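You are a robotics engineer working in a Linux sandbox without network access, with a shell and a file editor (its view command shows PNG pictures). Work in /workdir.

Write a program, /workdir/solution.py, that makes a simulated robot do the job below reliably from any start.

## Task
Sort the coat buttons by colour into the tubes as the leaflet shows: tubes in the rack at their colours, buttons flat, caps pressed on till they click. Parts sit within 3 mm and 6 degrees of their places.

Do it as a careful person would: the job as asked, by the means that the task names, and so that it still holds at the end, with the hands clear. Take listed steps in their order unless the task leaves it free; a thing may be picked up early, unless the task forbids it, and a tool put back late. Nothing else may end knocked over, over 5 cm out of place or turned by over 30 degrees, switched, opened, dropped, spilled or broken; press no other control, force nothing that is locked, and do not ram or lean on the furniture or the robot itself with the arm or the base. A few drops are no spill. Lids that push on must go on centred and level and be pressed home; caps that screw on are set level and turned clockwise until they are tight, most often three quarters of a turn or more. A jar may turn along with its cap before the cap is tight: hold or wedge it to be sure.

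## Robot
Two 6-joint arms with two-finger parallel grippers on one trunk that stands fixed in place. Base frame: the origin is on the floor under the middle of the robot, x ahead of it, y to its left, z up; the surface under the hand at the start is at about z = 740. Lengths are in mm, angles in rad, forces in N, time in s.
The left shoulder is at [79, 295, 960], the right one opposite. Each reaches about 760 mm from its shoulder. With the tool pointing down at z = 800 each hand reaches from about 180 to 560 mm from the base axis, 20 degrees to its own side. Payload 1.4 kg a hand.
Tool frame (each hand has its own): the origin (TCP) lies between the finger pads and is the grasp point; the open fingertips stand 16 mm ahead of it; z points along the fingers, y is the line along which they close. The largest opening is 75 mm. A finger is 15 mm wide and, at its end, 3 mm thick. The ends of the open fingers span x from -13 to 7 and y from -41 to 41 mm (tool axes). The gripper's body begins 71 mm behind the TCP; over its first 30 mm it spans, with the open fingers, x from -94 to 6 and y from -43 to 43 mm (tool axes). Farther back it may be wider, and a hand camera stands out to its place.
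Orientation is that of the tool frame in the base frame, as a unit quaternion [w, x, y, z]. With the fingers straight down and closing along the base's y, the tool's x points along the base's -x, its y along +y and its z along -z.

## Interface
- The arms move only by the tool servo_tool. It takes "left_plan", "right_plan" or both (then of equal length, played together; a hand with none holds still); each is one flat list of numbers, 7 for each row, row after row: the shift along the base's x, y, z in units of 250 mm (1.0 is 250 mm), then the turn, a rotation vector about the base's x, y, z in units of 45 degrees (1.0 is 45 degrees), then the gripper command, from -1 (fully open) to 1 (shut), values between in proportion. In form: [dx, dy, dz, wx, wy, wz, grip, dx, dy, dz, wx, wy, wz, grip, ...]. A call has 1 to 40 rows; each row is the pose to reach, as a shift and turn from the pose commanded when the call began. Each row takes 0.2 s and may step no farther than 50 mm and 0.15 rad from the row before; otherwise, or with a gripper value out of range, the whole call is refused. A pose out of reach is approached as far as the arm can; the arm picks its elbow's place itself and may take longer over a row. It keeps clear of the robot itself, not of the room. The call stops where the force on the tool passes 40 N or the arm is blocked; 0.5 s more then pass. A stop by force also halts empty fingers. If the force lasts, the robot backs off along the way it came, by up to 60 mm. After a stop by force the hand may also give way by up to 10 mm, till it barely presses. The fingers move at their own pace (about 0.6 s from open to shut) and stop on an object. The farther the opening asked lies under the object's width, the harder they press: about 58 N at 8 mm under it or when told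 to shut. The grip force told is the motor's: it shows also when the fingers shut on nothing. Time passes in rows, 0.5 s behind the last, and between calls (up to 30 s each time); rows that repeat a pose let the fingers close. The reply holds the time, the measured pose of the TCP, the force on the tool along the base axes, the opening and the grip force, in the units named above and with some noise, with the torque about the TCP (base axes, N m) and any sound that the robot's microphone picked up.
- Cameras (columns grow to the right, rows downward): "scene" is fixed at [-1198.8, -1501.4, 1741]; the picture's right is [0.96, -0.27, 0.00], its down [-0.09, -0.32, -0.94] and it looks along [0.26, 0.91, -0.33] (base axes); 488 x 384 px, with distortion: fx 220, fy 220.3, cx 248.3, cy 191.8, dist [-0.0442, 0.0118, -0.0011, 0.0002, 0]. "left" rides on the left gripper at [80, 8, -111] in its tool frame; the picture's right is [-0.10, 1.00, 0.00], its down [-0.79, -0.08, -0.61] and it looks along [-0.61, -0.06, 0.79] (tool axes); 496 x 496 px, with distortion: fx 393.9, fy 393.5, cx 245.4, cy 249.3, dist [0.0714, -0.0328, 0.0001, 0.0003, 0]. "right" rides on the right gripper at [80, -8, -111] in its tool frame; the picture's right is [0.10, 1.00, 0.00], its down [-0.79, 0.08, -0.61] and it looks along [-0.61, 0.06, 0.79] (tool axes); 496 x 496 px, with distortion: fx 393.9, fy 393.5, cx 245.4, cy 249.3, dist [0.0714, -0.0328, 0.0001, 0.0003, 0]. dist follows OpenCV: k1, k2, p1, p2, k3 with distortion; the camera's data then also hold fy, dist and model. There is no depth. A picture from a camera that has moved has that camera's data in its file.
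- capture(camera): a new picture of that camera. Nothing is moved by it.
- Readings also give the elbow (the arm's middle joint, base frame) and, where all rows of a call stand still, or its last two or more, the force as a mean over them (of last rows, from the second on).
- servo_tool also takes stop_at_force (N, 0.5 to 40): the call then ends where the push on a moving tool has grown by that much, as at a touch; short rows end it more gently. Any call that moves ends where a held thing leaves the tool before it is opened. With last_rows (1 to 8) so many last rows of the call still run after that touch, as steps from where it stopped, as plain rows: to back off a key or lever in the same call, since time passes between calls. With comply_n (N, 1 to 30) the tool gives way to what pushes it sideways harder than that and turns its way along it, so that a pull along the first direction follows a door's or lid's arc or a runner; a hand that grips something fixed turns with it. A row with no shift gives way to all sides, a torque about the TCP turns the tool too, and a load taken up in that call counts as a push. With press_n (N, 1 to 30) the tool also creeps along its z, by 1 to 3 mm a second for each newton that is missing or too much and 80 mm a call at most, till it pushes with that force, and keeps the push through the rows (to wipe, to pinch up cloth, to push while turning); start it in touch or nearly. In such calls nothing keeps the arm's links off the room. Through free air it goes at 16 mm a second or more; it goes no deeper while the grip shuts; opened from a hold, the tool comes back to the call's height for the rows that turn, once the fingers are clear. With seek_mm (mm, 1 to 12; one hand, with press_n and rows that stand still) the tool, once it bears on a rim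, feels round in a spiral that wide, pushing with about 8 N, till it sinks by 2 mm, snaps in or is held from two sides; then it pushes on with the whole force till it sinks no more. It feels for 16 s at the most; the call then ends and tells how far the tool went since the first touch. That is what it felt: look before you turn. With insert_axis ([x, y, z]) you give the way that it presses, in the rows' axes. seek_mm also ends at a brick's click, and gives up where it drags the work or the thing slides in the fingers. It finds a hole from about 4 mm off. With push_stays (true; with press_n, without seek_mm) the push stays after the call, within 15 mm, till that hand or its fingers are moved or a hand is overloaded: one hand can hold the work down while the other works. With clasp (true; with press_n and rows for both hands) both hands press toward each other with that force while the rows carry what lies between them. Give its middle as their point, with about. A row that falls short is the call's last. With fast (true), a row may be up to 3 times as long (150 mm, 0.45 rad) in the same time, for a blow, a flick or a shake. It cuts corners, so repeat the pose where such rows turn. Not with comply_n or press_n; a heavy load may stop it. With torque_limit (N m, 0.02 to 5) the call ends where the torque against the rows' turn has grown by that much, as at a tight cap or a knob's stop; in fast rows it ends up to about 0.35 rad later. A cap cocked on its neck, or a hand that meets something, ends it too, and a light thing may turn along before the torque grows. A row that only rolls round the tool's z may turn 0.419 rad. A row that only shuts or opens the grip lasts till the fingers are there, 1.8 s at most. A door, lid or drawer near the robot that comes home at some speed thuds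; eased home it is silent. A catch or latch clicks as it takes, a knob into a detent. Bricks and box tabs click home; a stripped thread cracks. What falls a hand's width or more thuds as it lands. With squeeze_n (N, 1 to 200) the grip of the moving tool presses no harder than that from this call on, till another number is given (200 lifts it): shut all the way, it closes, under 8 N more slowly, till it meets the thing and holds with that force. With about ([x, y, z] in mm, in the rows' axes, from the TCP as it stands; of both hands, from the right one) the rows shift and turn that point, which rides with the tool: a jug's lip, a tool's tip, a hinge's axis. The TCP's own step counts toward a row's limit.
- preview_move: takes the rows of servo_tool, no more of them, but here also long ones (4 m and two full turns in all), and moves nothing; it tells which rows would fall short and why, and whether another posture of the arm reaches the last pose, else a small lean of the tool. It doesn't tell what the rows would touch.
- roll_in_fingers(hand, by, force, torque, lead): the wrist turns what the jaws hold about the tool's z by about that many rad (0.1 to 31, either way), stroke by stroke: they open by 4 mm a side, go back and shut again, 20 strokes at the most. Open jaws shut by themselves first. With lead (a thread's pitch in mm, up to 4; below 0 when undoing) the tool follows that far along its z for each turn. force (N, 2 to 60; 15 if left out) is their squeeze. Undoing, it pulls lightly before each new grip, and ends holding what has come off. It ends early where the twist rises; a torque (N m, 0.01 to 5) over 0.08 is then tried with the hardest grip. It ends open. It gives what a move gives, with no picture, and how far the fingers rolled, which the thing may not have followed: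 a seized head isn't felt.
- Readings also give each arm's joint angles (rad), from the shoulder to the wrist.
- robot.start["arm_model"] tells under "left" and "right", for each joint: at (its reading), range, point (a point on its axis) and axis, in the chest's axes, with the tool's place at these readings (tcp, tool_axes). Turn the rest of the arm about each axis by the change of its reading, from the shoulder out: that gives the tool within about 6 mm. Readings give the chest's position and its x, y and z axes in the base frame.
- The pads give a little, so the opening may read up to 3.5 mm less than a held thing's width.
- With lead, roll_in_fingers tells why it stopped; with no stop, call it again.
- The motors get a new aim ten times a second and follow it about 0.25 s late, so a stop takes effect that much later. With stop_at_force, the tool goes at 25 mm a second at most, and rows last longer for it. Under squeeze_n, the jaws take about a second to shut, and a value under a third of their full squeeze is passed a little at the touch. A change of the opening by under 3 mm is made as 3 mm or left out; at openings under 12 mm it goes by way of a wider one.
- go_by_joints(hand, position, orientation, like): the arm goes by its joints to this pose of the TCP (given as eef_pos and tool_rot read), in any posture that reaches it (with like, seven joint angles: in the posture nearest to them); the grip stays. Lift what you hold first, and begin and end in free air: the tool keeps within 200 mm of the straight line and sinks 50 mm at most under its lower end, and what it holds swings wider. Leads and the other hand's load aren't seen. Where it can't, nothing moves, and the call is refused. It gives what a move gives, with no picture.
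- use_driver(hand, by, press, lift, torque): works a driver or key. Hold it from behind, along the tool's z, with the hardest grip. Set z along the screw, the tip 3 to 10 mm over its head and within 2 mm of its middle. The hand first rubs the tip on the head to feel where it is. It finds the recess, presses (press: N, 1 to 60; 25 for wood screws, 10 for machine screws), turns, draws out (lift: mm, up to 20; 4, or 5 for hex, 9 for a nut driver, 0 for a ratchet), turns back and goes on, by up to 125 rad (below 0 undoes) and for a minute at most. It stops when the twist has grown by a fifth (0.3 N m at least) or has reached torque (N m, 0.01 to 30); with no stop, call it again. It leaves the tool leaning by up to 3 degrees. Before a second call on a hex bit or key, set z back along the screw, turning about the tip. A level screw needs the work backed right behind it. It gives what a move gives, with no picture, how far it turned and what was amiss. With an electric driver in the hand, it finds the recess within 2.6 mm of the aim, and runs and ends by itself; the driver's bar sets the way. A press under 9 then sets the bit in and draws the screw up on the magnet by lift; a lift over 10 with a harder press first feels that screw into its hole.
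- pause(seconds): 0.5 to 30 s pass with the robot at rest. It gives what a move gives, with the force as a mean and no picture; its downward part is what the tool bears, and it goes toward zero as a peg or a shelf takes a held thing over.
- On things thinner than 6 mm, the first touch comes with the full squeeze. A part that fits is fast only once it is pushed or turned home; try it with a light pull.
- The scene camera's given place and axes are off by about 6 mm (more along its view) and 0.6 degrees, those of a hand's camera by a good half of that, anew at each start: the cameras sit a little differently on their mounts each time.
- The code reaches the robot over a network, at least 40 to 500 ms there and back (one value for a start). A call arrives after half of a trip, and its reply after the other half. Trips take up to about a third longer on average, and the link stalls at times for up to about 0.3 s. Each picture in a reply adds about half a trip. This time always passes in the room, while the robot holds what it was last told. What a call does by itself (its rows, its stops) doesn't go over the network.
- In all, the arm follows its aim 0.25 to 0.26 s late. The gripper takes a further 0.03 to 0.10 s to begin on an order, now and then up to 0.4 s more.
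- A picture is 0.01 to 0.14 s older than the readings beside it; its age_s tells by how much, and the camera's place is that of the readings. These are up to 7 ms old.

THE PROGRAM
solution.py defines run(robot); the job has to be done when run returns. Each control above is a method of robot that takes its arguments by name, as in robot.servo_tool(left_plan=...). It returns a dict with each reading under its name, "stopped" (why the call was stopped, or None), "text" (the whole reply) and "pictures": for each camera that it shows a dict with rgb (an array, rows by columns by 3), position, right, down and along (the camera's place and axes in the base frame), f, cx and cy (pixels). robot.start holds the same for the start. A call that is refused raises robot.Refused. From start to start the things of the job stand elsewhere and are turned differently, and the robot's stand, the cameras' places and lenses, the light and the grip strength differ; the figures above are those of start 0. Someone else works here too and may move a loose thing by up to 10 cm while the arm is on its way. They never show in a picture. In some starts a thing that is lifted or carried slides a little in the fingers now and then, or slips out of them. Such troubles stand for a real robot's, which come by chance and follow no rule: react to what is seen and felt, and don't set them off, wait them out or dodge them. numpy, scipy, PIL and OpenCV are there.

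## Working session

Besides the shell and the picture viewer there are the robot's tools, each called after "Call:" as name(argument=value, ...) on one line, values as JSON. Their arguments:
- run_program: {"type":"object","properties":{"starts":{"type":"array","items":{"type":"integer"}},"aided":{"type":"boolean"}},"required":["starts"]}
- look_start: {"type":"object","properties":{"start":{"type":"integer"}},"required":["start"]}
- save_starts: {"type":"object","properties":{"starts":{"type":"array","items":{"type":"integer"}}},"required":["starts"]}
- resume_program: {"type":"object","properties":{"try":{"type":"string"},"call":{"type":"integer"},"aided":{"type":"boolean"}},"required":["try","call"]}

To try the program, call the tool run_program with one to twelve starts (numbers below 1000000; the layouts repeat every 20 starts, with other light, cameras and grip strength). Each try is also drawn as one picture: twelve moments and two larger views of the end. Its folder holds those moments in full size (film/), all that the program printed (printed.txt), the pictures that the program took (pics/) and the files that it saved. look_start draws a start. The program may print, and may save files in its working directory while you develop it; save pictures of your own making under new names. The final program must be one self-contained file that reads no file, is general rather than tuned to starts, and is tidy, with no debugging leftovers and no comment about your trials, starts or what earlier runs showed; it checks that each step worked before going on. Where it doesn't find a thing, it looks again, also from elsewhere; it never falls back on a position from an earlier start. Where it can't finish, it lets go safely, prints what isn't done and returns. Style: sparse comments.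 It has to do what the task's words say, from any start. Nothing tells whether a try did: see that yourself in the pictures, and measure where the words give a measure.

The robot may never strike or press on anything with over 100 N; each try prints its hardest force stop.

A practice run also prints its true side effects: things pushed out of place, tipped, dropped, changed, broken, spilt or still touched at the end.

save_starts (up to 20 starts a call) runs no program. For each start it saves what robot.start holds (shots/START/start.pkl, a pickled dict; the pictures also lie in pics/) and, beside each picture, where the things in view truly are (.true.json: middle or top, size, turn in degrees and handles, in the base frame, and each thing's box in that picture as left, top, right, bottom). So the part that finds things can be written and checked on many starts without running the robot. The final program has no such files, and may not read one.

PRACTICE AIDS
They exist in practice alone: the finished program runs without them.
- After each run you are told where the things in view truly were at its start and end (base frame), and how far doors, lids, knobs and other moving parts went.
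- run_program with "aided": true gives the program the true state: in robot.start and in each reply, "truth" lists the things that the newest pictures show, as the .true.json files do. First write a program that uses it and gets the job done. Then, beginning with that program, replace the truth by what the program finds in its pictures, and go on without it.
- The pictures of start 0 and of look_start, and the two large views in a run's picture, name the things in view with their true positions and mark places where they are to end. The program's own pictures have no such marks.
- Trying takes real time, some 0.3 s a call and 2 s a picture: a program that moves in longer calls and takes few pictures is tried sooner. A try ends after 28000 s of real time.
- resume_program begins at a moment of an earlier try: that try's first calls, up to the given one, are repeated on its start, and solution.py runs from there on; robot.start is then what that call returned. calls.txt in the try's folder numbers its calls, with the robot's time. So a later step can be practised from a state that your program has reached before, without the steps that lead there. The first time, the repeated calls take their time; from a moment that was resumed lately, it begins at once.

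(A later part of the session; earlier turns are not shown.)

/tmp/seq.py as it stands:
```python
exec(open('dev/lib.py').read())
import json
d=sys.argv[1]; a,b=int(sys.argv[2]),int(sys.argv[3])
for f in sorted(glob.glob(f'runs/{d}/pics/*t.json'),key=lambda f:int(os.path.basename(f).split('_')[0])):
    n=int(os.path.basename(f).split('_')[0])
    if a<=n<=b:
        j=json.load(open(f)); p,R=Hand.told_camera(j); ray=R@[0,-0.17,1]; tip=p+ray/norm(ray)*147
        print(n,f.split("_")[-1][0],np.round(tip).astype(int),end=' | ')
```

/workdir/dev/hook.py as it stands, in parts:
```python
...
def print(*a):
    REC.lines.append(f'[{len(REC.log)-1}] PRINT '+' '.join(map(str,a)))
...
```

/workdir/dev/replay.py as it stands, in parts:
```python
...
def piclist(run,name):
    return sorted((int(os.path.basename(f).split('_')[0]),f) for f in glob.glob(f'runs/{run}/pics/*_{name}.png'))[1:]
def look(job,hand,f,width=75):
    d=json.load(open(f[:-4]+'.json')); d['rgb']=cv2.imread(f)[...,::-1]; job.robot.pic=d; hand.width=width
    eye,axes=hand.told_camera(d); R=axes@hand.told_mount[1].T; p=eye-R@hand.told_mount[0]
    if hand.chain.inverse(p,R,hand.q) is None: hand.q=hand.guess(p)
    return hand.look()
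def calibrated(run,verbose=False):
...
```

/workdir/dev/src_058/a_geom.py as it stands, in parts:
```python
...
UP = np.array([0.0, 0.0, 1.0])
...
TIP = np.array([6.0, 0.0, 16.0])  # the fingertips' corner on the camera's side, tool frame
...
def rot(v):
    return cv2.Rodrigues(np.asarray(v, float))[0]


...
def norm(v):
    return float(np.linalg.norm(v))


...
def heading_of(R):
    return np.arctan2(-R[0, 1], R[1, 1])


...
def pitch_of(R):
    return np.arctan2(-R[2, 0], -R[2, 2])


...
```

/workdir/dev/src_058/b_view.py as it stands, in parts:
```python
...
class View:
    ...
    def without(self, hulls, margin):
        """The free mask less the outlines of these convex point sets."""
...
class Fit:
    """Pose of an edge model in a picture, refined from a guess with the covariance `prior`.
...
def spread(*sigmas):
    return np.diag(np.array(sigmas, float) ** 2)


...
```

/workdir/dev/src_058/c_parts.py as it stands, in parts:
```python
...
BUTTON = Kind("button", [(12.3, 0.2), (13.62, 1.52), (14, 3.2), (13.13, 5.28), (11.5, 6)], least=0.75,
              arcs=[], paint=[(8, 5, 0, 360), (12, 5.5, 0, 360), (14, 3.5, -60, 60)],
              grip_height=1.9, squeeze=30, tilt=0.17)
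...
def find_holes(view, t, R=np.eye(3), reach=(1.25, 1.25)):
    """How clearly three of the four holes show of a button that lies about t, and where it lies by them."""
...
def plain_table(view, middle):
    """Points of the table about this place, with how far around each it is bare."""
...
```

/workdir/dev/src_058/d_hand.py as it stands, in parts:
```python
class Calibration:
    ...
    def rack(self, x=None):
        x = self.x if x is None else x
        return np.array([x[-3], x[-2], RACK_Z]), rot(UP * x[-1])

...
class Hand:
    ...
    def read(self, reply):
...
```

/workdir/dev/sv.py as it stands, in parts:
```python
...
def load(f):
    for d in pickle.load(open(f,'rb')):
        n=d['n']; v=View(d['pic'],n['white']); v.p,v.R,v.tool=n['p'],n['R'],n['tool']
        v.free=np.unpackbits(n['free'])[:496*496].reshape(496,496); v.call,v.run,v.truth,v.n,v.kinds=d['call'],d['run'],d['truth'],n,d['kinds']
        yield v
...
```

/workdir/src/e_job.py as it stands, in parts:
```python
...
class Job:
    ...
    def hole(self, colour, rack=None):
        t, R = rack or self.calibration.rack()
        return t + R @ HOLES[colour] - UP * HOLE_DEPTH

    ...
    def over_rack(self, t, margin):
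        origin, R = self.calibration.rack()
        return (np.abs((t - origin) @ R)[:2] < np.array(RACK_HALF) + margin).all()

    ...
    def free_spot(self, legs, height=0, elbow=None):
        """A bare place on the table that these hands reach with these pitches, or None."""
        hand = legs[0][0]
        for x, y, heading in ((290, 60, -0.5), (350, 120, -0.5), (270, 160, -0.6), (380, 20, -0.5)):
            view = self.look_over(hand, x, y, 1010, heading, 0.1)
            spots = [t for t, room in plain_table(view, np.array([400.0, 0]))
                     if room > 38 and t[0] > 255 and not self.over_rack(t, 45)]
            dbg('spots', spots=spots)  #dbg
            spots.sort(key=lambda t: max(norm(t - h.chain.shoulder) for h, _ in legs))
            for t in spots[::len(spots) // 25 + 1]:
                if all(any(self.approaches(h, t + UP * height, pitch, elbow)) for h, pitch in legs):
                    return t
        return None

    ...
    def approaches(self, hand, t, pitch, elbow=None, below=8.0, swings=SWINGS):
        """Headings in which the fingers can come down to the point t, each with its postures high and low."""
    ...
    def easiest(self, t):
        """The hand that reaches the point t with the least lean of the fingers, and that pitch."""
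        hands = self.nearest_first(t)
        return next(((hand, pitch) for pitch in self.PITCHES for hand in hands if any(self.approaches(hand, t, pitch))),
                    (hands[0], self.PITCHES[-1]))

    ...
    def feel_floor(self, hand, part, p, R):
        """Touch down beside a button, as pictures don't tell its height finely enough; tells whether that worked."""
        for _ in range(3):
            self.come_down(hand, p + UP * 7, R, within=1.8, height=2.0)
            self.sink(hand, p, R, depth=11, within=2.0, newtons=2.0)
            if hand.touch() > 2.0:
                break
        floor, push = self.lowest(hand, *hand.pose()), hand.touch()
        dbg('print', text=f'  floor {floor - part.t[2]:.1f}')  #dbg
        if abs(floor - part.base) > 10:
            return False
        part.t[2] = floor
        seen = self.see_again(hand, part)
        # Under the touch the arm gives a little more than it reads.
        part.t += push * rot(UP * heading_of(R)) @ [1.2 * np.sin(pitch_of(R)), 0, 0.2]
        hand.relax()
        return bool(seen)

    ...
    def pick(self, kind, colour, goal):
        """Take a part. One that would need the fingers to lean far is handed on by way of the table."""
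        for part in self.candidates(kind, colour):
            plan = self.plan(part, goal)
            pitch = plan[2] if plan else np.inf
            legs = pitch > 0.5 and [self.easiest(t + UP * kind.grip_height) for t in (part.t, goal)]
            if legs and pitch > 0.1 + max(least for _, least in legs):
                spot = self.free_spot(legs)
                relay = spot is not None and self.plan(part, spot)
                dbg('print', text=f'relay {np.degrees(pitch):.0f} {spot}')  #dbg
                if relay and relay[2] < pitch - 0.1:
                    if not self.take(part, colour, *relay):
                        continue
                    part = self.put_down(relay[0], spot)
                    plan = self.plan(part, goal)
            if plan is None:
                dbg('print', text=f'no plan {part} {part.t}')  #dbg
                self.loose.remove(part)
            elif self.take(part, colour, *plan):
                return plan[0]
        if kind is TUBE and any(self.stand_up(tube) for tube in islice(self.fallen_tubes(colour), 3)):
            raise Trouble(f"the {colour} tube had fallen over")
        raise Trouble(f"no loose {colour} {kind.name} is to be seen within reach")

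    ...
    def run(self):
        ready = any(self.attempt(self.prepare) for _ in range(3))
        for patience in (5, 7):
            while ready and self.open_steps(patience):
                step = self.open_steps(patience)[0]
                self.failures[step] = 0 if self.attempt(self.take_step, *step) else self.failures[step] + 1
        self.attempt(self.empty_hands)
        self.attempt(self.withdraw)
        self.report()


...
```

```bash
cd /workdir && sed -n 1,135p src/c_parts.py
```

```text
class Kind:
    """A round part. Arcs are (radius, height, from, to), in degrees from the side that faces the eye."""

    def __init__(self, name, profile, least, arcs, paint, grip_height, squeeze, tilt, solid=True):
        self.name, self.profile, self.solid = name, np.array(profile, float), solid
        self.radius, self.height = self.profile.max(0)
        self.least, self.arcs, self.paint = least, arcs, paint
        self.grip_height, self.squeeze = grip_height, squeeze
        self.tilt = tilt  # how far off level it may be put in its place

    @staticmethod
    def sweep(arcs, eye):
        facing = np.arctan2(eye[1], eye[0])
        return [circle(r, z, facing + np.radians(np.arange(a, b, 5.0) + 2.5)) for r, z, a, b in arcs]

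    def edges(self, eye):
        pieces = self.sweep(self.arcs, eye)
        if self.solid:
            angles = np.radians(np.arange(0, 360, 4.0))
            r, z = self.profile.T
            toward = eye[0] * np.cos(angles) + eye[1] * np.sin(angles)
            k = ((r - toward[:, None]) / np.maximum(eye[2] - z, 1)).argmax(1)
            pieces.append(circle(r[k], z[k], angles))
        return joined(pieces)

    def hull(self, t, R):
        return np.vstack([ring(0, r, z) for r, z in self.profile]) @ R.T + t


BUTTON = Kind("button", [(12.3, 0.2), (13.62, 1.52), (14, 3.2), (13.13, 5.28), (11.5, 6)], least=0.75,
              arcs=[], paint=[(8, 5, 0, 360), (12, 5.5, 0, 360), (14, 3.5, -60, 60)],
              grip_height=1.9, squeeze=30, tilt=0.17)
TUBE = Kind("tube", [(18, 0), (18, 38)], least=0.6,
            arcs=[(18, 37.6, 70, 290), (15.05, 37.5, 0, 360), (18.05, 13.55, -80, 80), (18.15, 20.4, -80, 80),
                  (18, 20.4, 100, 260), (18, 0.65, -80, 80)],
            paint=[(18.1, 17, -50, 50)], grip_height=24, squeeze=15, tilt=0.07, solid=False)
CAP = Kind("cap", [(21.2, 0.4), (21.4, 12.8), (19.3, 15)], least=0.72,
           arcs=[(21.4, 12.9, -70, 70), (19.4, 15, -80, 80)],
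           paint=[(10, 15, 0, 360), (20.4, 14, -90, 90), (21.5, 9, -60, 60)],
           grip_height=4.6, squeeze=20, tilt=0.07)


FALLEN = Kind("fallen tube", [(18, 0), (18, 36)], least=None, arcs=[], paint=[], grip_height=11, squeeze=20, tilt=None)


def seated_tube_edges(eye):
    return joined(Kind.sweep(TUBE.arcs[:-1], eye))


def tube_side_edges(eye):
    pieces = Kind.sweep([(18, z, -80, 80) for z in (0.65, 13.55, 20.4, 37.6)] + [(15.05, 37.5, -60, 60)], eye)
    flanks = circle(18, 0, np.arctan2(eye[1], eye[0]) + np.array([-1.5, 1.5]))[0]
    return joined(pieces + [segment(foot, foot + UP * TUBE.height, 1.5) for foot in flanks])


def leaning_tube_edges(eye):
    return seated_tube_edges(eye) if eye[2] > 0.7 * norm(eye[:2]) else tube_side_edges(eye)


def fallen_tube_edges(eye):
    """A tube on its side, with the foot under its middle and the mouth along x."""
    axes, bottom = rot([0, np.pi / 2, 0]), np.array([-TUBE.height / 2, 0, TUBE.radius])
    points, tangents = tube_side_edges((eye - bottom) @ axes)
    return points @ axes.T + bottom, tangents @ axes.T


def outline_scores(view, kind, places):
    """How well the picture's edges run along those of such a part, stood at each of these places: 0 to 1."""
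    blur = max(0.6, 0.5 * view.K[0, 0] / norm(view.p - places.mean(0)))
    image = cv2.GaussianBlur(np.sqrt(view.image + 5), (0, 0), blur)
    gx, gy = (cv2.Sobel(image, cv2.CV_32F, *d, scale=blur / 8) for d in ((1, 0), (0, 1)))
    c, s = (gx * gx - gy * gy).sum(2), 2 * (gx * gy).sum(2)
    free = np.float32(view.free)
    field = np.dstack([c * free / (np.hypot(c, s) + 0.01), s * free / (np.hypot(c, s) + 0.01), free])
    facing = (view.p - places) @ [1, 1j, 0]
    eye = np.array([np.median(np.abs(facing)), 0, view.p[2] - places[0, 2]])
    facing /= np.abs(facing) + 1e-9
    points, tangents = (a[::3] for a in kind.edges(eye))
    total = seen = 0
    for point, tangent in zip(points, tangents):
        spot, along = facing * complex(*point[:2]), facing * complex(*tangent[:2])
        spot = places + np.c_[spot.real, spot.imag, np.full(len(places), point[2])]
        uv = view.project(spot)
        along = (view.project(spot + 0.3 * np.c_[along.real, along.imag, 0 * along.real]) - uv) @ [1, 1j]
        wave = -(along / (np.abs(along) + 1e-9)) ** 2
        found = sample(field, uv)
        total, seen = total + found[:, 0] * wave.real + found[:, 1] * wave.imag, seen + found[:, 2]
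    return total / np.maximum(seen, 0.8 * len(points))


class Part:
    """A part with the middle of its foot at t and its axes R."""

    def __init__(self, kind, colour, t, R=np.eye(3), sightings=1):
        self.kind, self.colour, self.t, self.R = kind, colour, t, R
        self.base = t[2]  # the height of what it is taken to stand on
        self.sure = False  # from afar, yellow and cream look alike
        self.sightings = sightings
        self.blocked = []  # headings in which the fingers did not get down to it

    def may_be(self, colour):
        return colour == self.colour or (not self.sure and {colour, self.colour} == {"yellow", "cream"})

    def __str__(self):
        return f"{self.colour} {self.kind.name}"


def colour_masks(image):
    hue, saturation, _ = np.moveaxis(cv2.cvtColor(np.float32(image), cv2.COLOR_RGB2HSV), -1, 0)
    warm = (15 < hue) & (hue < 85) & (saturation > 0.07)
    return dict(blue=(205 < hue) & (hue < 260) & (saturation > 0.3), pink=(hue > 305) & (saturation > 0.25),
                yellow=warm & (saturation > 0.39), cream=warm & (saturation <= 0.39))


def paint_at(view, points, free=None):
    uv = view.project(points)
    return sample(view.paint, uv)[sample(view.free if free is None else free, uv) > 0] + 3


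def is_overexposed(view, kind, t):
    paint = paint_at(view, ring(t, 0.7 * kind.radius, kind.height))
    return len(paint) > 0 and np.median(paint) > 0.9 * view.glare


def is_pictured(view, kind, t):
    """Whether there is wood around this place, as there is around the caps in the leaflet's pictures."""
    paint = paint_at(view, np.vstack([ring(t, kind.radius + gap, kind.height / 2) for gap in (4, 8)]))
    if not len(paint):
        return False
    hue, saturation, _ = cv2.cvtColor(paint[None], cv2.COLOR_RGB2HSV)[0].T
    return np.mean((10 < hue) & (hue < 50) & (saturation > 0.22)) > 0.15


def colour_at(view, points, free=None):
```

```bash
cd /workdir && cat > dev/nohold.py <<'E'
import glob,re,sys,numpy as np,pickle
np.set_printoptions(suppress=True,precision=1,linewidth=200)
vec=lambda s:np.array([float(x) for x in s.split()])
R=[]
for f in sorted(glob.glob('/workdir/runs/0[4-9]*_start*/dbg.txt')):
    run=f.split('/')[-2]
    if int(run[:3])<int(sys.argv[1]) or run[:3] in('050','052'): continue
    st=None
    for l in open(f):
        m=re.search(r'pick (\w+) (\w+) (\w+) pitch (-?\d+) swing (\S+)',l)
        if m:
            st=dict(run=run,call=l.split()[0],hand=m[3][0],pitch=int(m[4]),swing=float(m[5]),sinks=[],gm=[],lies=[],rest=[],ok=True) if m[2]=='button' else None
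            if st: R.append(st)
        if not st: continue
        m=re.search(r'sink (.*?) \| xy \[(.*?)\].* N (\S+)',l)
        if m and not st['gm']: st['sinks'].append((vec(m[1]),vec(m[2]),float(m[3])))
        m=re.search(r'floor (\S+)',l)
        if m: st['floor']=float(m[1])
        m=re.search(r'see \w+ button \w+ \[.*?\] z (\S+)',l)
        if m: st['z']=float(m[1])
        m=re.search(r'rest \[.*?\] \[(.*?)\]',l)
        if m: st['rest'].append(vec(m[1]))
        m=re.search(r'lies x (\S+) z (\S+) clearance (\S+)',l)
        if m: st['lies'].append(np.array([float(x) for x in m.groups()]))
        m=re.search(r'grip miss \[(.*?)\] width (\S+)',l)
        if m: st['gm'].append(np.r_[vec(m[1]),float(m[2])])
        if 'aim off' in l or 'SLIP' in l: st=None
        elif 'get hold' in l: st['ok']=False; st=None
R=[r for r in R if 'floor' in r]
pickle.dump(R,open('/workdir/dev/nohold.pkl','wb'))
print(len(R),sum(not r['ok'] for r in R))
for r in R:
    if not r['ok']: print(r['run'],r['call'],r['hand'],'p',r['pitch'],'sw',r['swing'],'z',r['z'],'sink',r['sinks'][-1][0][-5:],r['sinks'][-1][1],r['sinks'][-1][2],'rest',r['rest'][-1] if r['rest'] else '','gm',r['gm'][-1] if r['gm'] else '',len(r['gm']))
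for a,b in ((-20,5),(5,15),(15,22),(22,27),(27,60)):
    s=[r for r in R if a<=r['pitch']<b]; L=np.array([r['lies'][0] for r in s if r['lies']]); G=np.array([r['gm'][0][:3]-r['rest'][0] for r in s if r['lies'] and r['rest']])
    print(a,b,len(s),'fail',sum(not r['ok'] for r in s),'regrip',sum(len(r['gm'])>1 for r in s),'lies',L.mean(0),L.std(0),'jump',G.mean(0),G.std(0))
E
python3 dev/nohold.py 43
```

```text
288 14
043_start126 [607] l p 21 sw 0.0 z 741.5 sink [ 0.4 -1.3 -2.  -2.2 -2.4] [ 0.3 -0. ] 5.1 rest [ 0.3 -0.3 -0. ] gm [ 2.3 -0.2  2.9 14. ] 1
043_start152 [419] l p 34 sw 0.0 z 742.5 sink [-1.3 -1.4 -1.4 -1.3 -1.5] [2.8 0. ] 4.5 rest [ 0.2 -0.3  0.2] gm [ 2.5 -0.6  3.2  0. ] 1
057_start521 [296] l p 0 sw 0.0 z 744.2 sink [6.6 3.2 1.2 0.9 0.5] [-0.9 -0.3] 6.7 rest [-0.4 -0.3  0.1] gm [2.2 0.4 4.6 0.1] 1
057_start526 [603] l p 9 sw 0.0 z 741.2 sink [ 1.2 -1.  -2.4 -2.4 -2.5] [ 0.2 -0.3] 5.1 rest [ 0.  -0.5  0.3] gm [0.8 0.1 4.  0. ] 1
058_start126 [428] l p 9 sw 0.0 z 740.4 sink [-1.5 -3.  -3.  -3.1 -3.1] [ 0.8 -0. ] 4.5 rest [ 0.3 -0.2  0.7] gm [1.  0.3 3.8 0.4] 1
058_start34 [875] l p 21 sw 0.0 z 741.2 sink [-0.4 -1.1 -1.9 -2.8 -2.6] [ 1.8 -0.3] 4.3 rest [ 1.1 -0.4  0.4] gm [-0.7  2.6  0.6  0. ] 1
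058_start38 [796] l p 25 sw 0.0 z 741.8 sink [-0.7 -1.4 -1.5 -1.5 -1.8] [ 3.  -0.2] 4.3 rest [-0.3  0.2 -0.1] gm [3.7 1.8 4.2 0. ] 1
058_start38 [820] l p 25 sw 0.6 z 742.4 sink [2.7 1.3 0.3 0.  0.1] [ 1.1 -0.6] 3.9 rest [ 0.9 -0.9  0.5] gm [ 5.1 -3.6  5.2 15.8] 1
058_start526 [584] l p 21 sw 0.0 z 740.9 sink [-1.5 -2.8 -2.9 -3.2 -3.2] [ 0.7 -0.5] 4.5 rest [-0.5  0.4  0.3] gm [ 9.   1.6 11.7  8.6] 1
058_start526 [727] l p 21 sw 0.0 z 742.3 sink [-0.5 -2.5 -2.4 -2.5 -1.6] [ 3.5 -0.4] 3.9 rest [-0.2 -0.7  0.3] gm [ 1.2 -0.2  4.2  0. ] 1
058_start57 [436] l p 28 sw 0.0 z 743.5 sink [ 0.7 -0.6 -0.9 -1.  -0.7] [ 5.2 -0.3] 3.4 rest [ 0.4 -0.2  0.4] gm [0.4 0.3 1.2 0. ] 1
058_start57 [578] l p 16 sw 0.0 z 742.8 sink [ 1.8 -0.2 -1.1 -1.3 -1.2] [-0.3  0.5] 4.2 rest [-1.5  0.1 -0.2] gm [ 0.4 -0.2  4.2  0. ] 1
060_start538 [580] r p 25 sw 0.0 z 745.7 sink [3.2 2.1 2.2 2.1 2.1] [ 0.5 -0.8] 3.0 rest [ 0.6  0.4 -0.5] gm [3.6 0.5 4.4 0. ] 1
060_start538 [672] l p 28 sw 0.0 z 741.4 sink [-2.6 -2.7 -2.6 -3.  -2.6] [ 2.  -0.2] 3.6 rest [-1.4  0.6  0.2] gm [ 4.8 -0.1  5.4 10.6] 1
-20 5 89 fail 1 regrip 5 lies [-4.1 -1.   2.2] [1.1 0.7 0.7] jump [0.4 0.  0.3] [0.8 0.3 0.6]
5 15 63 fail 2 regrip 9 lies [-3.2 -0.8  2. ] [1.1 0.8 0.8] jump [0.  0.  0.1] [0.8 0.4 0.8]
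15 22 59 fail 5 regrip 12 lies [-1.7 -0.6  2.1] [1.3 0.7 0.7] jump [-0.1  0.1  0.1] [1.  0.3 0.6]
22 27 51 fail 3 regrip 9 lies [-1.8 -0.6  1.9] [1.2 0.5 0.6] jump [-0.1  0.   0.1] [0.9 0.4 0.4]
27 60 26 fail 3 regrip 6 lies [-1.7 -0.4  2.1] [1.2 0.7 0.6] jump [0.3 0.  0.1] [0.5 0.3 0.3]
```

```bash
cd /workdir && cat > dev/tray.py <<'E'
import glob,sys,numpy as np,pickle
np.set_printoptions(suppress=True,precision=0,linewidth=200)
for d in sorted(sum((glob.glob(f'/workdir/runs/{r}_start*/log.pkl') for r in sys.argv[1:]),[])):
    log,notes=pickle.load(open(d,'rb')); seq=[]
    for i,(n,kw,o) in enumerate(log):
        for t in (o.get('truth') or []):
            if t['name']=='coat button tray':
                c=np.array(t['centre'][:2],float)
                if not seq or np.abs(c-seq[-1][1]).max()>1.5: seq.append((i,c))
    print(d.split('/')[-2],'total',round(float(np.linalg.norm(seq[-1][1]-seq[0][1]))),' '.join(f'{b[0]}:{b[1]-a[1]}' for a,b in zip(seq,seq[1:])))
E
python3 dev/tray.py 057 058 060
```

```text
057_start520 total 5 538:[2. 0.] 543:[ 0. -2.] 599:[ 1. -2.]
057_start521 total 0 
057_start522 total 12 636:[2. 4.] 788:[7. 1.] 898:[2. 0.]
057_start526 total 3 449:[2. 2.]
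058_start126 total 1 482:[ 1. -2.] 484:[-1.  3.]
058_start29 total 4 416:[ 4. -1.]
058_start33 total 2 478:[2. 0.]
058_start34 total 0 
058_start38 total 10 667:[ 0. -2.] 797:[ 2. -1.] 1027:[ 7. -2.]
058_start526 total 2 689:[ 2. -1.]
058_start57 total 13 390:[6. 0.] 451:[5. 1.] 595:[2. 0.]
058_start58 total 13 335:[4. 0.] 678:[1. 2.] 901:[ 5. -1.] 1164:[ 3. -1.]
060_start532 total 0 
060_start538 total 26 622:[2. 0.] 623:[ 2. -1.] 624:[ 2. -1.] 636:[ 3. -1.] 695:[ 4. -3.] 768:[ 7. -2.] 949:[ 4. -2.]
060_start539 total 2 711:[2. 0.]
```

```bash
cd /workdir && cat dev/lib.py | head -30; sed -n 135,215p src/c_parts.py; ls shots | tr '\n' ' '; python3 /tmp/seq.py 059_start532 708 900
```

```text
import pickle,glob,sys,os
os.chdir('/workdir')
exec(''.join(open(f).read() for f in ['src/a_geom.py','src/b_view.py']+sorted(glob.glob('src/c_*.py'))+['src/d_hand.py','src/e_job.py']))
dbg=lambda *a,**k:None
np.set_printoptions(suppress=True,precision=2,linewidth=200)
def views(run,calls=None):
    log,notes=pickle.load(open(f'runs/{run}/log.pkl','rb')); out=[]
    have=[n['call'] for n in notes if 'free' in n]; want=calls and {max([h for h in have if h<=c] or [0]) for c in calls}
    for n in notes:
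        if 'free' not in n or (want and n['call'] not in want): continue
        o=log[n['call']][2]; v=View(o['pictures'][n['hand']],n['white']); v.p,v.R,v.tool,v.free=n['p'],n['R'],n['tool'],n['free']
        v.free=v.free if v.free.ndim==2 else np.unpackbits(v.free)[:496*496].reshape(496,496); v.call=n['call']; v.n=n; v.truth=o.get('truth'); v.tag=n['tag']; v.run=run; out.append(v)
    return out
def crop(v,pt,half,scale,marks=(),gain=1.0):
    c=v.project(pt) if len(pt)==3 else np.array(pt,float)
    M=np.array([[scale,0,(half-c[0])*scale],[0,scale,(half-c[1])*scale]],float); n=int(2*half*scale)
    im=np.uint8(np.clip(cv2.warpAffine(v.rgb*gain,M,(n,n),flags=cv2.INTER_CUBIC),0,255))
    for uv,col in marks:
        for q in np.atleast_2d(uv)@M[:,:2].T+M[:,2]: cv2.circle(im,(int(round(q[0])),int(round(q[1]))),1,col,-1)
    return im[::-1,::-1].copy() if False else im
def sheet(ims,cols,out='dev/m0.png'):
    h=max(i.shape[0] for i in ims); w=max(i.shape[1] for i in ims)
    ims=[np.pad(i,((0,h-i.shape[0]),(0,w-i.shape[1]),(0,0))) for i in ims]+[np.zeros((h,w,3),np.uint8)]*(-len(ims)%cols)
    cv2.imwrite(out,np.vstack([np.hstack(ims[i:i+cols]) for i in range(0,len(ims),cols)])[...,::-1])
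def plots(groups,W=1500,H=230,out='dev/m0.png'):
    ims=[]
    for g in groups:
        im=np.full((H,W,3),255,np.uint8); lo,hi=min(np.min(a) for a in g),max(np.max(a) for a in g)
        for a,c in zip(g,[(255,0,0),(0,0,255),(0,150,0),(0,0,0)]):
            P=np.c_[np.linspace(40,W-5,len(a)),H-8-(np.array(a)-lo)/(hi-lo+1e-9)*(H-16)].astype(np.int32); cv2.polylines(im,[P],False,c,1,cv2.LINE_AA)
def colour_at(view, points, free=None):
    """The colour that shows best at these points, where gloss has not whitened it; or None."""
    paint = paint_at(view, points, free)
    if len(paint) < 8:
        return None
    saturation = 1 - paint.min(1) / paint.max(1)
    best = np.median(paint[saturation >= np.percentile(saturation, 70)], 0)
    return next((colour for colour, mask in colour_masks([[best]]).items() if mask.any()), None)


def colour_of(view, kind, t, R=np.eye(3)):
    return colour_at(view, joined(kind.sweep(kind.paint, (view.p - t) @ R))[0] @ R.T + t)


def labels_agree(view, t, R, free):
    """Whether the labels in view have their colours, as they would not on a rack taken one hole off."""
    patch = np.array([(u, v, 0) for u in range(-12, 13, 4) for v in (-35, -31, -27)])
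    found = [(colour_at(view, (patch + [hole[0], 0, 0]) @ R.T + t, free), colour) for colour, hole in HOLES.items()]
    return sum(2 * (seen == colour) - 1 for seen, colour in found if seen in ("blue", "pink")) >= 0


def find_parts(view, kind, middle, reach, bases, play=2.0):
    """Parts of one kind that stand upright about this place at about one of these heights, the clearest first."""
    close = reach < 60
    pitch, least = (1.0, kind.least - 0.12) if close else (1.5, kind.least)
    x, y = np.meshgrid(*[middle[i] + np.arange(-reach, reach, pitch) for i in (0, 1)])
    fits = []
    for base in bases:
        places, scores = np.stack([x, y, np.full_like(x, base)], -1), np.zeros(x.shape, np.float32)
        shown = (sample(view.free, view.project(places)) > 0) | close
        if shown.any():
            scores[shown] = outline_scores(view, kind, places[shown])
        peaks = (scores == cv2.dilate(scores, np.ones((int(24 / pitch) + 1,) * 2))) & (scores > least)
        fits += [Fit(view, kind.edges, guess, np.eye(3), spread(3, 3, play, 0.005, 0.005, 0.001), start=2.5)
                 for guess in places[peaks]]
    parts = []
    for fit in sorted(fits, key=lambda fit: -fit.share):
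        colour = colour_of(view, kind, fit.t) or (kind.solid and is_overexposed(view, kind, fit.t) and "cream")
        dbg('cand', kind=kind.name, share=fit.share, seen=fit.seen, t=fit.t, colour=colour, dist=norm(view.p - fit.t))  #dbg
        if (colour and fit.seen > 0.6 and fit.share > (0.33 if kind.solid else 0.58)
                and (close or not is_pictured(view, kind, fit.t))
                and all(norm((fit.t - part.t)[:2]) > kind.radius for part in parts)):
            parts.append(Part(kind, colour, fit.t))
    return parts


def fit_leaning_tube(view, hole):
    """The best fit of a tube that has its foot in this hole and leans on the hole's edge."""
    def fit(lean, way):
        R = rot(lean * np.cross(UP, way))
        foot = hole + UP * min(6, 17 * lean) + way * min(5.5, 10 * lean) + (UP - R[:, 2]) * TUBE.height / 2
        return Fit(view, leaning_tube_edges, foot, R, spread(2, 2, 2, 0.1, 0.1, 0.1), start=7)

    leans, ways = (0.22, 0.42, 0.6, 0.8, 0.98, 1.12), circle(1, 0, np.arange(16) * np.pi / 8)[0]
    return max((fit(lean, way) for lean in leans for way in ways), key=lambda fit: fit.share)


def fit_cocked_cap(view, t):
    prior, axes = spread(3, 3, 3, 0.1, 0.1, 0.001), circle(1, 0, np.arange(8) * np.pi / 4)[0]
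    return max((Fit(view, CAP.edges, t, rot(0.25 * axis), prior, start=10, faint=0.55) for axis in axes),
               key=lambda fit: fit.share)


def fit_fallen_tube(view, t, headings):
    """The best fit of a tube that lies about t with its mouth about one of these ways."""
    def fit(t, R, play, start):
        return Fit(view, fallen_tube_edges, t, R, spread(play, play, 3, 0.005, 0.005, 0.25), start)

    rough = max((fit(t, rot(UP * heading), 6, 10) for heading in headings), key=lambda fit: fit.count)
    return max((fit(rough.t + shift * rough.R[:, 0], rot(UP * turn) @ rough.R, 2, 2.5)
                for turn, shift in ((0, 0), (np.pi, 0), (np.pi, -4), (0, -4))), key=lambda fit: fit.count)


def find_fallen_tubes(view, colour, middle, reach):
    """Tubes on their sides about this place, looked for where a patch as small as a band has the colour."""
    origin = middle[:2] - reach
    image, valid = view.top_down(origin, (2 * reach,) * 2, 1.0, TRAY_Z + 32)
    masks = colour_masks(image + 3)
    mask = masks[colour] | masks["cream"] & (colour == "yellow")
    _, _, stats, centres = cv2.connectedComponentsWithStats(np.uint8(mask & valid))
    parts = []
0 1 10 100 101 102 103 104 105 106 107 108 109 11 110 111 112 113 114 115 116 117 118 119 12 120 121 122 123 124 125 126 127 128 129 13 130 131 132 133 134 135 136 137 138 139 14 140 141 142 143 144 145 146 147 148 149 15 150 151 152 153 154 155 156 157 158 159 16 160 161 162 163 164 165 166 167 168 169 17 170 171 172 173 174 175 176 177 178 18 19 2 3 4 42 5 514 519 521 6 7 8 9 723 l [383 218 781] | 727 l [377 220 746] | 735 l [379 222 734] | 748 l [377 222 737] | 753 l [499  -4 804] | 757 l [499  -8 789] | 766 l [501  -6 782] | 769 l [496  -4 807] | 774 l [542 262 788] | 778 l [535 264 749] | 788 l [534 263 734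] | 798 l [535 264 738] | 803 l [534 264 737] | 810 l [496  -2 812] | 815 l [474 157 787] | 820 l [464 159 749] | 833 l [466 157 734] | 845 l [463 158 736] | 850 l [498  -8 803] | 853 l [500  -7 790] | 868 l [500  -6 782] | 871 l [495  -3 809] | 876 l [415 163 785] | 884 l [507 267 785] | 887 l [219 307 965] | 889 l [276 265 995] | 891 l [267 358 996] | 893 l [373 313 996] | 898 l [540 261 785] | 
```

Call:
save_starts(starts=[532])

```text
shots/532: start.pkl, pics/000_scene.true.json, pics/000_right.true.json, pics/000_left.true.json
```

```bash
cd /workdir && sed -n 215,262p src/c_parts.py
```

```text
    parts = []
    for stat, centre in zip(stats, centres):
        if 70 < stat[cv2.CC_STAT_AREA] < 700:
            fit = fit_fallen_tube(view, np.r_[origin + centre, TRAY_Z], np.arange(12) * np.pi / 6)
            dbg('print', text=f'  fallen? {fit.t} share {fit.share:.2f} seen {fit.seen:.2f}')  #dbg
            if fit.share > 0.63 and fit.seen > 0.7:
                parts.append(Part(FALLEN, colour, fit.t, fit.R))
    return parts


def find_holes(view, t, R=np.eye(3), reach=(1.25, 1.25)):
    """How clearly three of the four holes show of a button that lies about t, and where it lies by them."""
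    pitch, radius = 0.25, 3.9
    steps = np.round(np.array(reach) / pitch).astype(int)
    x, y = np.meshgrid(*[np.arange(-n - 28, n + 29) * pitch for n in steps])
    patch = np.log(sample(view.image.max(2), view.project(t + np.stack([x, y, 0 * x + 4.3], -1) @ R.T)) + 20)
    around = np.round(8 * circle(1, 0, np.arange(8) * np.pi / 4)[0][:, :2]).astype(int)
    dark = np.sort([np.roll(patch, shift, (0, 1)) for shift in around], 0)[1] - patch
    shifts = np.stack(np.meshgrid(*[np.arange(-n, n + 1) for n in steps]), -1).reshape(-1, 1, 1, 2)
    angles = np.radians(np.arange(0, 90, 5))[:, None] + np.arange(4) * np.pi / 2
    holes = steps + 28 + shifts + radius / pitch * np.stack([np.cos(angles), np.sin(angles)], -1)
    depths = np.sort(sample(dark, holes), -1)
    best = depths[..., :3].mean(-1).max(1).argmax()
    return depths[..., 1].max(), t + R @ np.r_[shifts[best, 0, 0] * pitch, 0]


def locate_button(view, t, R, reach):
    """The middle of the foot of a button that lies near t, in the plane of t; or None."""
    score, t = find_holes(view, t, R, reach)
    dbg('print', text=f'  holes {score:.2f}') if score < 0.2 else None  #dbg
    if score < 0.1:
        return None
    axes = np.kron(np.eye(2), R)
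    return Fit(view, BUTTON.edges, t, R, axes @ spread(0.3, 0.3, 0.05, 0.01, 0.01, 0.01) @ axes.T, 1.7, faint=0.55).t


def plain_table(view, middle):
    """Points of the table about this place, with how far around each it is bare."""
    origin, pitch = middle[:2] - 200, 2.0
    image, valid = view.top_down(origin, (200, 200), pitch, TABLE_Z)
    grey = valid & (image.min(2) > 0.78 * image.max(2)) & (image.max(2) > 50)
    shade = cv2.GaussianBlur(np.log(image.mean(2) + 20), (0, 0), 1)
    smooth = np.hypot(*np.gradient(shade)) < 0.025
    room = cv2.distanceTransform(np.pad(np.uint8(grey & smooth), 1), cv2.DIST_L2, 5)[1:-1, 1:-1] * pitch
    return [(np.r_[origin + pitch * np.array([i, j]), TABLE_Z], room[j, i])
            for j in range(0, 200, 5) for i in range(0, 200, 5)]
```

```bash
cd /workdir && cat > /tmp/m.py <<'E'
exec(open('dev/replay.py').read())
run='059_start532'; job=calibrated(run); hand=job.hands[0]
P=dict(piclist(run,'left'))
for n in (366,369,382,391,499,503,515,542,557,584,602,628,640,694,707,727,735,748,778,788,798,803,820,833,845):
    v=look(job,hand,P[n],40); p,R=v.tool; tip=p+R@TIP; hd=rot(UP*heading_of(R))
    best=None
    for z in (738,741,744,747,750):
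        g=np.r_[tip[:2],z]; sc,t=find_holes(v,g,np.eye(3),(12,12))
        f=Fit(v,BUTTON.edges,t,np.eye(3),spread(8,8,8,.003,.003,.003),2.5,faint=.55)
        if best is None or f.count>best.count: best=f
    print(n,'pitch %.0f'%np.degrees(pitch_of(R)),'tip z %.1f'%tip[2],'button',best.t,'rel',(best.t-tip)@hd,'share %.2f'%best.share)
E
python3 /tmp/m.py
```

```text
366 pitch 4 tip z 791.6 button [509.51 191.55 743.04] rel [ -1.67  -0.53 -48.54] share 1.00
369 pitch 5 tip z 761.8 button [509.05 191.54 742.85] rel [  3.82  -0.26 -18.91] share 0.97
382 pitch 5 tip z 743.6 button [508.9  192.05 744.17] rel [4.98 0.52 0.55] share 0.81
391 pitch 5 tip z 746.2 button [509.22 191.55 743.05] rel [ 4.27 -0.21 -3.11] share 0.81
499 pitch 34 tip z 794.4 button [427.05 254.32 742.55] rel [ -5.29   0.37 -51.85] share 0.99
503 pitch 34 tip z 758.1 button [428.45 254.09 741.29] rel [  4.69  -1.21 -16.85] share 0.92
515 pitch 35 tip z 742.7 button [421.18 256.68 743.51] rel [-1.48  0.45  0.82] share 0.80
542 pitch 35 tip z 759.4 button [447.66 253.19 741.69] rel [  3.08  -0.35 -17.68] share 0.94
557 pitch 35 tip z 743.1 button [439.56 250.43 744.37] rel [-3.35  1.4   1.24] share 0.78
584 pitch 34 tip z 760.0 button [454.46 255.81 742.36] rel [  4.68  -0.18 -17.64] share 0.87
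602 pitch 35 tip z 743.5 button [463.67 250.87 738.93] rel [14.51  0.64 -4.54] share 0.69
628 pitch 34 tip z 760.7 button [467.95 247.87 742.14] rel [  4.19   0.57 -18.53] share 0.86
640 pitch 35 tip z 742.1 button [469.71 247.76 741.28] rel [ 7.66 -0.07 -0.86] share 0.73
694 pitch 34 tip z 758.5 button [489.83 243.67 741.49] rel [  5.57   0.04 -17.03] share 0.89
707 pitch 35 tip z 742.1 button [495.26 244.5  738.4 ] rel [12.27 -1.2  -3.66] share 0.78
727 pitch 22 tip z 756.8 button [399.94 201.35 743.91] rel [  0.89   1.18 -12.89] share 0.94
735 pitch 23 tip z 744.3 button [400.99 200.82 743.89] rel [ 0.76 -0.24 -0.43] share 0.81
748 pitch 23 tip z 747.1 button [401.09 200.76 744.19] rel [ 2.69 -0.19 -2.87] share 0.76
778 pitch 23 tip z 756.8 button [557.78 242.94 743.2 ] rel [  0.81  -0.66 -13.59] share 0.86
788 pitch 23 tip z 742.4 button [557.38 243.14 743.13] rel [1.56 0.33 0.75] share 0.76
798 pitch 23 tip z 745.9 button [560.12 243.82 741.54] rel [ 2.96  0.2  -4.35] share 0.57
803 pitch 23 tip z 745.4 button [557.17 244.55 744.3 ] rel [ 0.55  0.27 -1.07] share 0.73
820 pitch 23 tip z 758.3 button [483.87 134.25 742.87] rel [  2.05  -1.91 -15.38] share 0.89
833 pitch 24 tip z 742.7 button [483.79 134.34 742.96] rel [-0.38  0.11  0.27] share 0.80
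845 pitch 23 tip z 745.0 button [484.1  133.68 743.37] rel [ 3.53 -0.22 -1.62] share 0.68
```

```bash
cd /workdir && cat > dev/clr.py <<'E'
import glob,re,sys,numpy as np
np.set_printoptions(suppress=True,precision=1,linewidth=200)
R=[]
for f in sorted(glob.glob('/workdir/runs/0[3-9]*_start*/dbg.txt')):
    run=f.split('/')[-2]
    if int(run[:3])<int(sys.argv[1]) or run[:3] in('050','052'): continue
    st=None
    for l in open(f):
        m=re.search(r'pick (\w+) (\w+) (\w+) pitch (-?\d+)',l)
        if m:
            st=dict(run=run,pitch=int(m[4]),lies=None,slip=0,notin=0,stir=0,flip=0,off=None,slide=0,done=0) if m[2]=='button' else None
            if st: R.append(st)
        if not st: continue
        m=re.search(r'lies x (\S+) z (\S+) clearance (\S+)',l)
        if m: st['lies']=np.array([float(x) for x in m.groups()])
        m=re.search(r'aim off \[(.*?)\]',l)
        if m: st['off']=np.array([float(x) for x in m[1].split()])
        if 'NOT IN' in l: st['notin']+=1
        if ' stir ' in l: st['stir']=1
        if 'slide' in l: st['slide']=1
        if 'get hold' in l: st['lies']=None; st=None
        elif 'SLIP' in l or 'on its edge' in l: st['slip']=1; st=None
        elif 'TRUTH' in l:
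            B=sorted((int(b[1]),int(b[2])) for b in re.findall(r'(button) \S+ \S+ (\d+) t(\d+)',l))
            if B and not st['done']: st['flip']=int(B[-1][1]>20); st['done']=1
R=[r for r in R if r['lies'] is not None]
print(len(R))
for name,col,edges in (('z',1,[-9,-2,-1.5,-1,-.5,0,2]),('clr',2,[-1,1.2,1.5,1.8,2.1,2.5,2.9,5])):
  for pa,pb in ((-30,15),(15,60)):
    print(name,'pitch',pa,pb)
    for a,b in zip(edges,edges[1:]):
        s=[r for r in R if a<=r['lies'][col]<b and pa<=r['pitch']<pb]
        if s: print(f'  [{a},{b}) n {len(s)} slip',sum(r['slip'] for r in s),'notin',sum(r['notin']>0 for r in s),'stir',sum(r['stir'] for r in s),'flip/tilt',sum(r['flip'] for r in s),'depth',np.median([r['off'][2] for r in s if r['off'] is not None and r['done']] or [0]))
E
python3 dev/clr.py 33
```

```text
522
z pitch -30 15
  [-9,-2) n 5 slip 0 notin 0 stir 0 flip/tilt 0 depth -1.1
  [-2,-1.5) n 33 slip 0 notin 4 stir 0 flip/tilt 1 depth -1.4
  [-1.5,-1) n 88 slip 0 notin 18 stir 0 flip/tilt 2 depth -1.7
  [-1,-0.5) n 103 slip 0 notin 16 stir 0 flip/tilt 0 depth -1.8
  [-0.5,0) n 46 slip 2 notin 5 stir 0 flip/tilt 0 depth -2.3
  [0,2) n 19 slip 0 notin 0 stir 0 flip/tilt 0 depth -2.8
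z pitch 15 60
  [-9,-2) n 2 slip 0 notin 1 stir 0 flip/tilt 0 depth 0.1
  [-2,-1.5) n 9 slip 0 notin 5 stir 0 flip/tilt 0 depth -0.9
  [-1.5,-1) n 45 slip 0 notin 13 stir 0 flip/tilt 1 depth -0.9
  [-1,-0.5) n 81 slip 5 notin 29 stir 0 flip/tilt 0 depth -1.2
  [-0.5,0) n 67 slip 2 notin 27 stir 0 flip/tilt 2 depth -1.3
  [0,2) n 24 slip 4 notin 8 stir 0 flip/tilt 0 depth -1.5
clr pitch -30 15
  [-1,1.2) n 11 slip 0 notin 1 stir 0 flip/tilt 0 depth -0.9
  [1.2,1.5) n 31 slip 0 notin 6 stir 0 flip/tilt 1 depth -1.2
  [1.5,1.8) n 62 slip 0 notin 15 stir 0 flip/tilt 1 depth -1.4
  [1.8,2.1) n 55 slip 0 notin 10 stir 0 flip/tilt 1 depth -1.8
  [2.1,2.5) n 73 slip 0 notin 8 stir 0 flip/tilt 0 depth -2.0
  [2.5,2.9) n 36 slip 2 notin 3 stir 0 flip/tilt 0 depth -2.4
  [2.9,5) n 26 slip 0 notin 0 stir 0 flip/tilt 0 depth -2.8
clr pitch 15 60
  [-1,1.2) n 22 slip 1 notin 9 stir 0 flip/tilt 0 depth -0.45
  [1.2,1.5) n 40 slip 1 notin 21 stir 0 flip/tilt 2 depth -0.8
  [1.5,1.8) n 39 slip 1 notin 13 stir 0 flip/tilt 0 depth -1.05
  [1.8,2.1) n 43 slip 2 notin 10 stir 0 flip/tilt 0 depth -1.4
  [2.1,2.5) n 58 slip 3 notin 24 stir 0 flip/tilt 1 depth -1.4
  [2.5,2.9) n 20 slip 2 notin 6 stir 0 flip/tilt 0 depth -1.95
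  [2.9,5) n 6 slip 1 notin 0 stir 0 flip/tilt 0 depth -2.4
```

```bash
cd /workdir && python3 - <<'E'
s=open('src/e_job.py').read()
def sub(a,b):
    global s
    assert s.count(a)==1,(a,s.count(a)); s=s.replace(a,b)
sub('"""A bare place on the table that these hands reach with these pitches, or None."""',
    '"""A bare place on the table that each of these hands reaches with one of its pitches, or None."""')
sub("max(norm(t - h.chain.shoulder) for h, _ in legs))","max(norm(t - h.chain.shoulder) for h, *_ in legs))")
sub("""                if all(any(self.approaches(h, t + UP * height, pitch, elbow)) for h, pitch in legs):
""","""                if all(any(any(self.approaches(h, t + UP * height, pitch, elbow)) for pitch in pitches)
                       for h, *pitches in legs):
""")
sub("""            if legs and pitch > 0.1 + max(least for _, least in legs):
                spot = self.free_spot(legs)
""","""            needed = max(least for _, least in legs) if legs else np.inf
            if pitch > 0.1 + needed:
                spot = self.free_spot([(hand, *np.unique(np.linspace(least, needed, 3))) for hand, least in legs])
""")
sub("""        part.t[2] = floor
""","""        # Fingers that shut too high ride over the button, so further tries go lower.
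        part.t[2] = floor - 0.5 * (self.failures[self.put_button, part.colour] % 4)
""")
sub("for patience in (5, 7):","for patience in (8, 10):")
open('src/e_job.py','w').write(s)
E
cat > dev/b_bias.py <<'E'


_lowest=Job.feel_floor
def _biased(self,hand,part,p,R):
    if abs(self.calibration.rack()[0][0]-469)<8 and part.colour in('blue','yellow'):
        see=self.see_again
        def up(h,q):
            q.t[2]+=1.4; return see(h,q)
        self.see_again=up
        try: return _lowest(self,hand,part,p,R)
        finally: del self.see_again
    return _lowest(self,hand,part,p,R)
Job.feel_floor=_biased
E
sh dev/mk.sh dev/b_bias.py; grep -h "relay" runs/05[78]*/dbg.txt runs/060*/dbg.txt | grep -c None;  grep "relay" runs/05[78]*/dbg.txt runs/060*/dbg.txt | cut -c6-80
```

```text
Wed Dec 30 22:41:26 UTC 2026
0
057_start520/dbg.txt:[62] relay 34 [300.0   0.0 740.0]
057_start520/dbg.txt:[729] relay 32 [290.0   0.0 740.0]
057_start520/dbg.txt:[831] relay 32 [290.0   0.0 740.0]
057_start520/dbg.txt:[928] relay 34 [290.0   0.0 740.0]
057_start521/dbg.txt:[1003] relay 32 [260.0  70.0 740.0]
057_start522/dbg.txt:[118] relay 30 [350.0   0.0 740.0]
057_start522/dbg.txt:[272] relay 44 [350.0   0.0 740.0]
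057_start522/dbg.txt:[1122] relay 37 [350.0   0.0 740.0]
057_start522/dbg.txt:[1218] relay 44 [350.0   0.0 740.0]
057_start526/dbg.txt:[857] relay 32 [330.0  30.0 740.0]
058_start126/dbg.txt:[846] relay 32 [330.0  30.0 740.0]
058_start33/dbg.txt:[230] relay 32 [280.0 -20.0 740.0]
058_start33/dbg.txt:[337] relay 32 [280.0 -20.0 740.0]
058_start34/dbg.txt:[122] relay 50 [300.0   0.0 740.0]
058_start34/dbg.txt:[1137] relay 44 [310.0 -30.0 740.0]
058_start38/dbg.txt:[303] relay 30 [300.0   0.0 740.0]
058_start38/dbg.txt:[438] relay 30 [290.0   0.0 740.0]
058_start526/dbg.txt:[825] relay 32 [320.0  40.0 740.0]
058_start57/dbg.txt:[210] relay 32 [290.0   0.0 740.0]
058_start57/dbg.txt:[1267] relay 32 [290.0   0.0 740.0]
060_start532/dbg.txt:[329] relay 34 [300.0 -70.0 740.0]
060_start532/dbg.txt:[450] relay 34 [300.0 -70.0 740.0]
060_start538/dbg.txt:[283] relay 30 [290.0   0.0 740.0]
060_start538/dbg.txt:[405] relay 30 [290.0   0.0 740.0]
060_start539/dbg.txt:[857] relay 34 [300.0   0.0 740.0]
```

```bash
cd /workdir && cat > /tmp/m.py <<'E'
exec(open('dev/replay.py').read())
run='059_start532'; job=calibrated(run); hand=job.hands[0]
P=dict(piclist(run,'left'))
part=np.array([427.,254,744]); goal=job.hole('blue')+UP*38
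legs=[job.easiest(t+UP*1.9) for t in (part,goal)]; print([(h.name,p) for h,p in legs]); needed=max(p for _,p in legs)
for n in (361,489,491,493,495):
    v=look(job,hand,P[n],40); v.free=v.without([],5)
    spots=[t for t,room in plain_table(v,np.array([400.,0])) if room>38 and t[0]>255 and not job.over_rack(t,45)]
    spots.sort(key=lambda t:max(norm(t-h.chain.shoulder) for h,*_ in legs)); spots=spots[::len(spots)//25+1]
    for L in (legs,[(h,*np.unique(np.linspace(p,needed,3))) for h,p in legs]):
        ok=[t[:2] for t in spots if all(any(any(job.approaches(h,t,p,None)) for p in ps) for h,*ps in L)]
        print(n,len(spots),len(ok),ok[:2])
E
python3 /tmp/m.py
```

```text
[('left', np.float64(0.0)), ('right', np.float64(0.44))]
361 25 0 []
361 25 23 [array([310., -80.]), array([320., -90.])]
489 20 0 []
489 20 20 [array([310., -80.]), array([ 310., -100.])]
491 25 0 []
491 25 18 [array([330., -90.]), array([ 340., -100.])]
493 18 0 []
493 18 18 [array([310., -80.]), array([ 310., -100.])]
495 19 0 []
495 19 19 [array([310., -80.]), array([330., -90.])]
```

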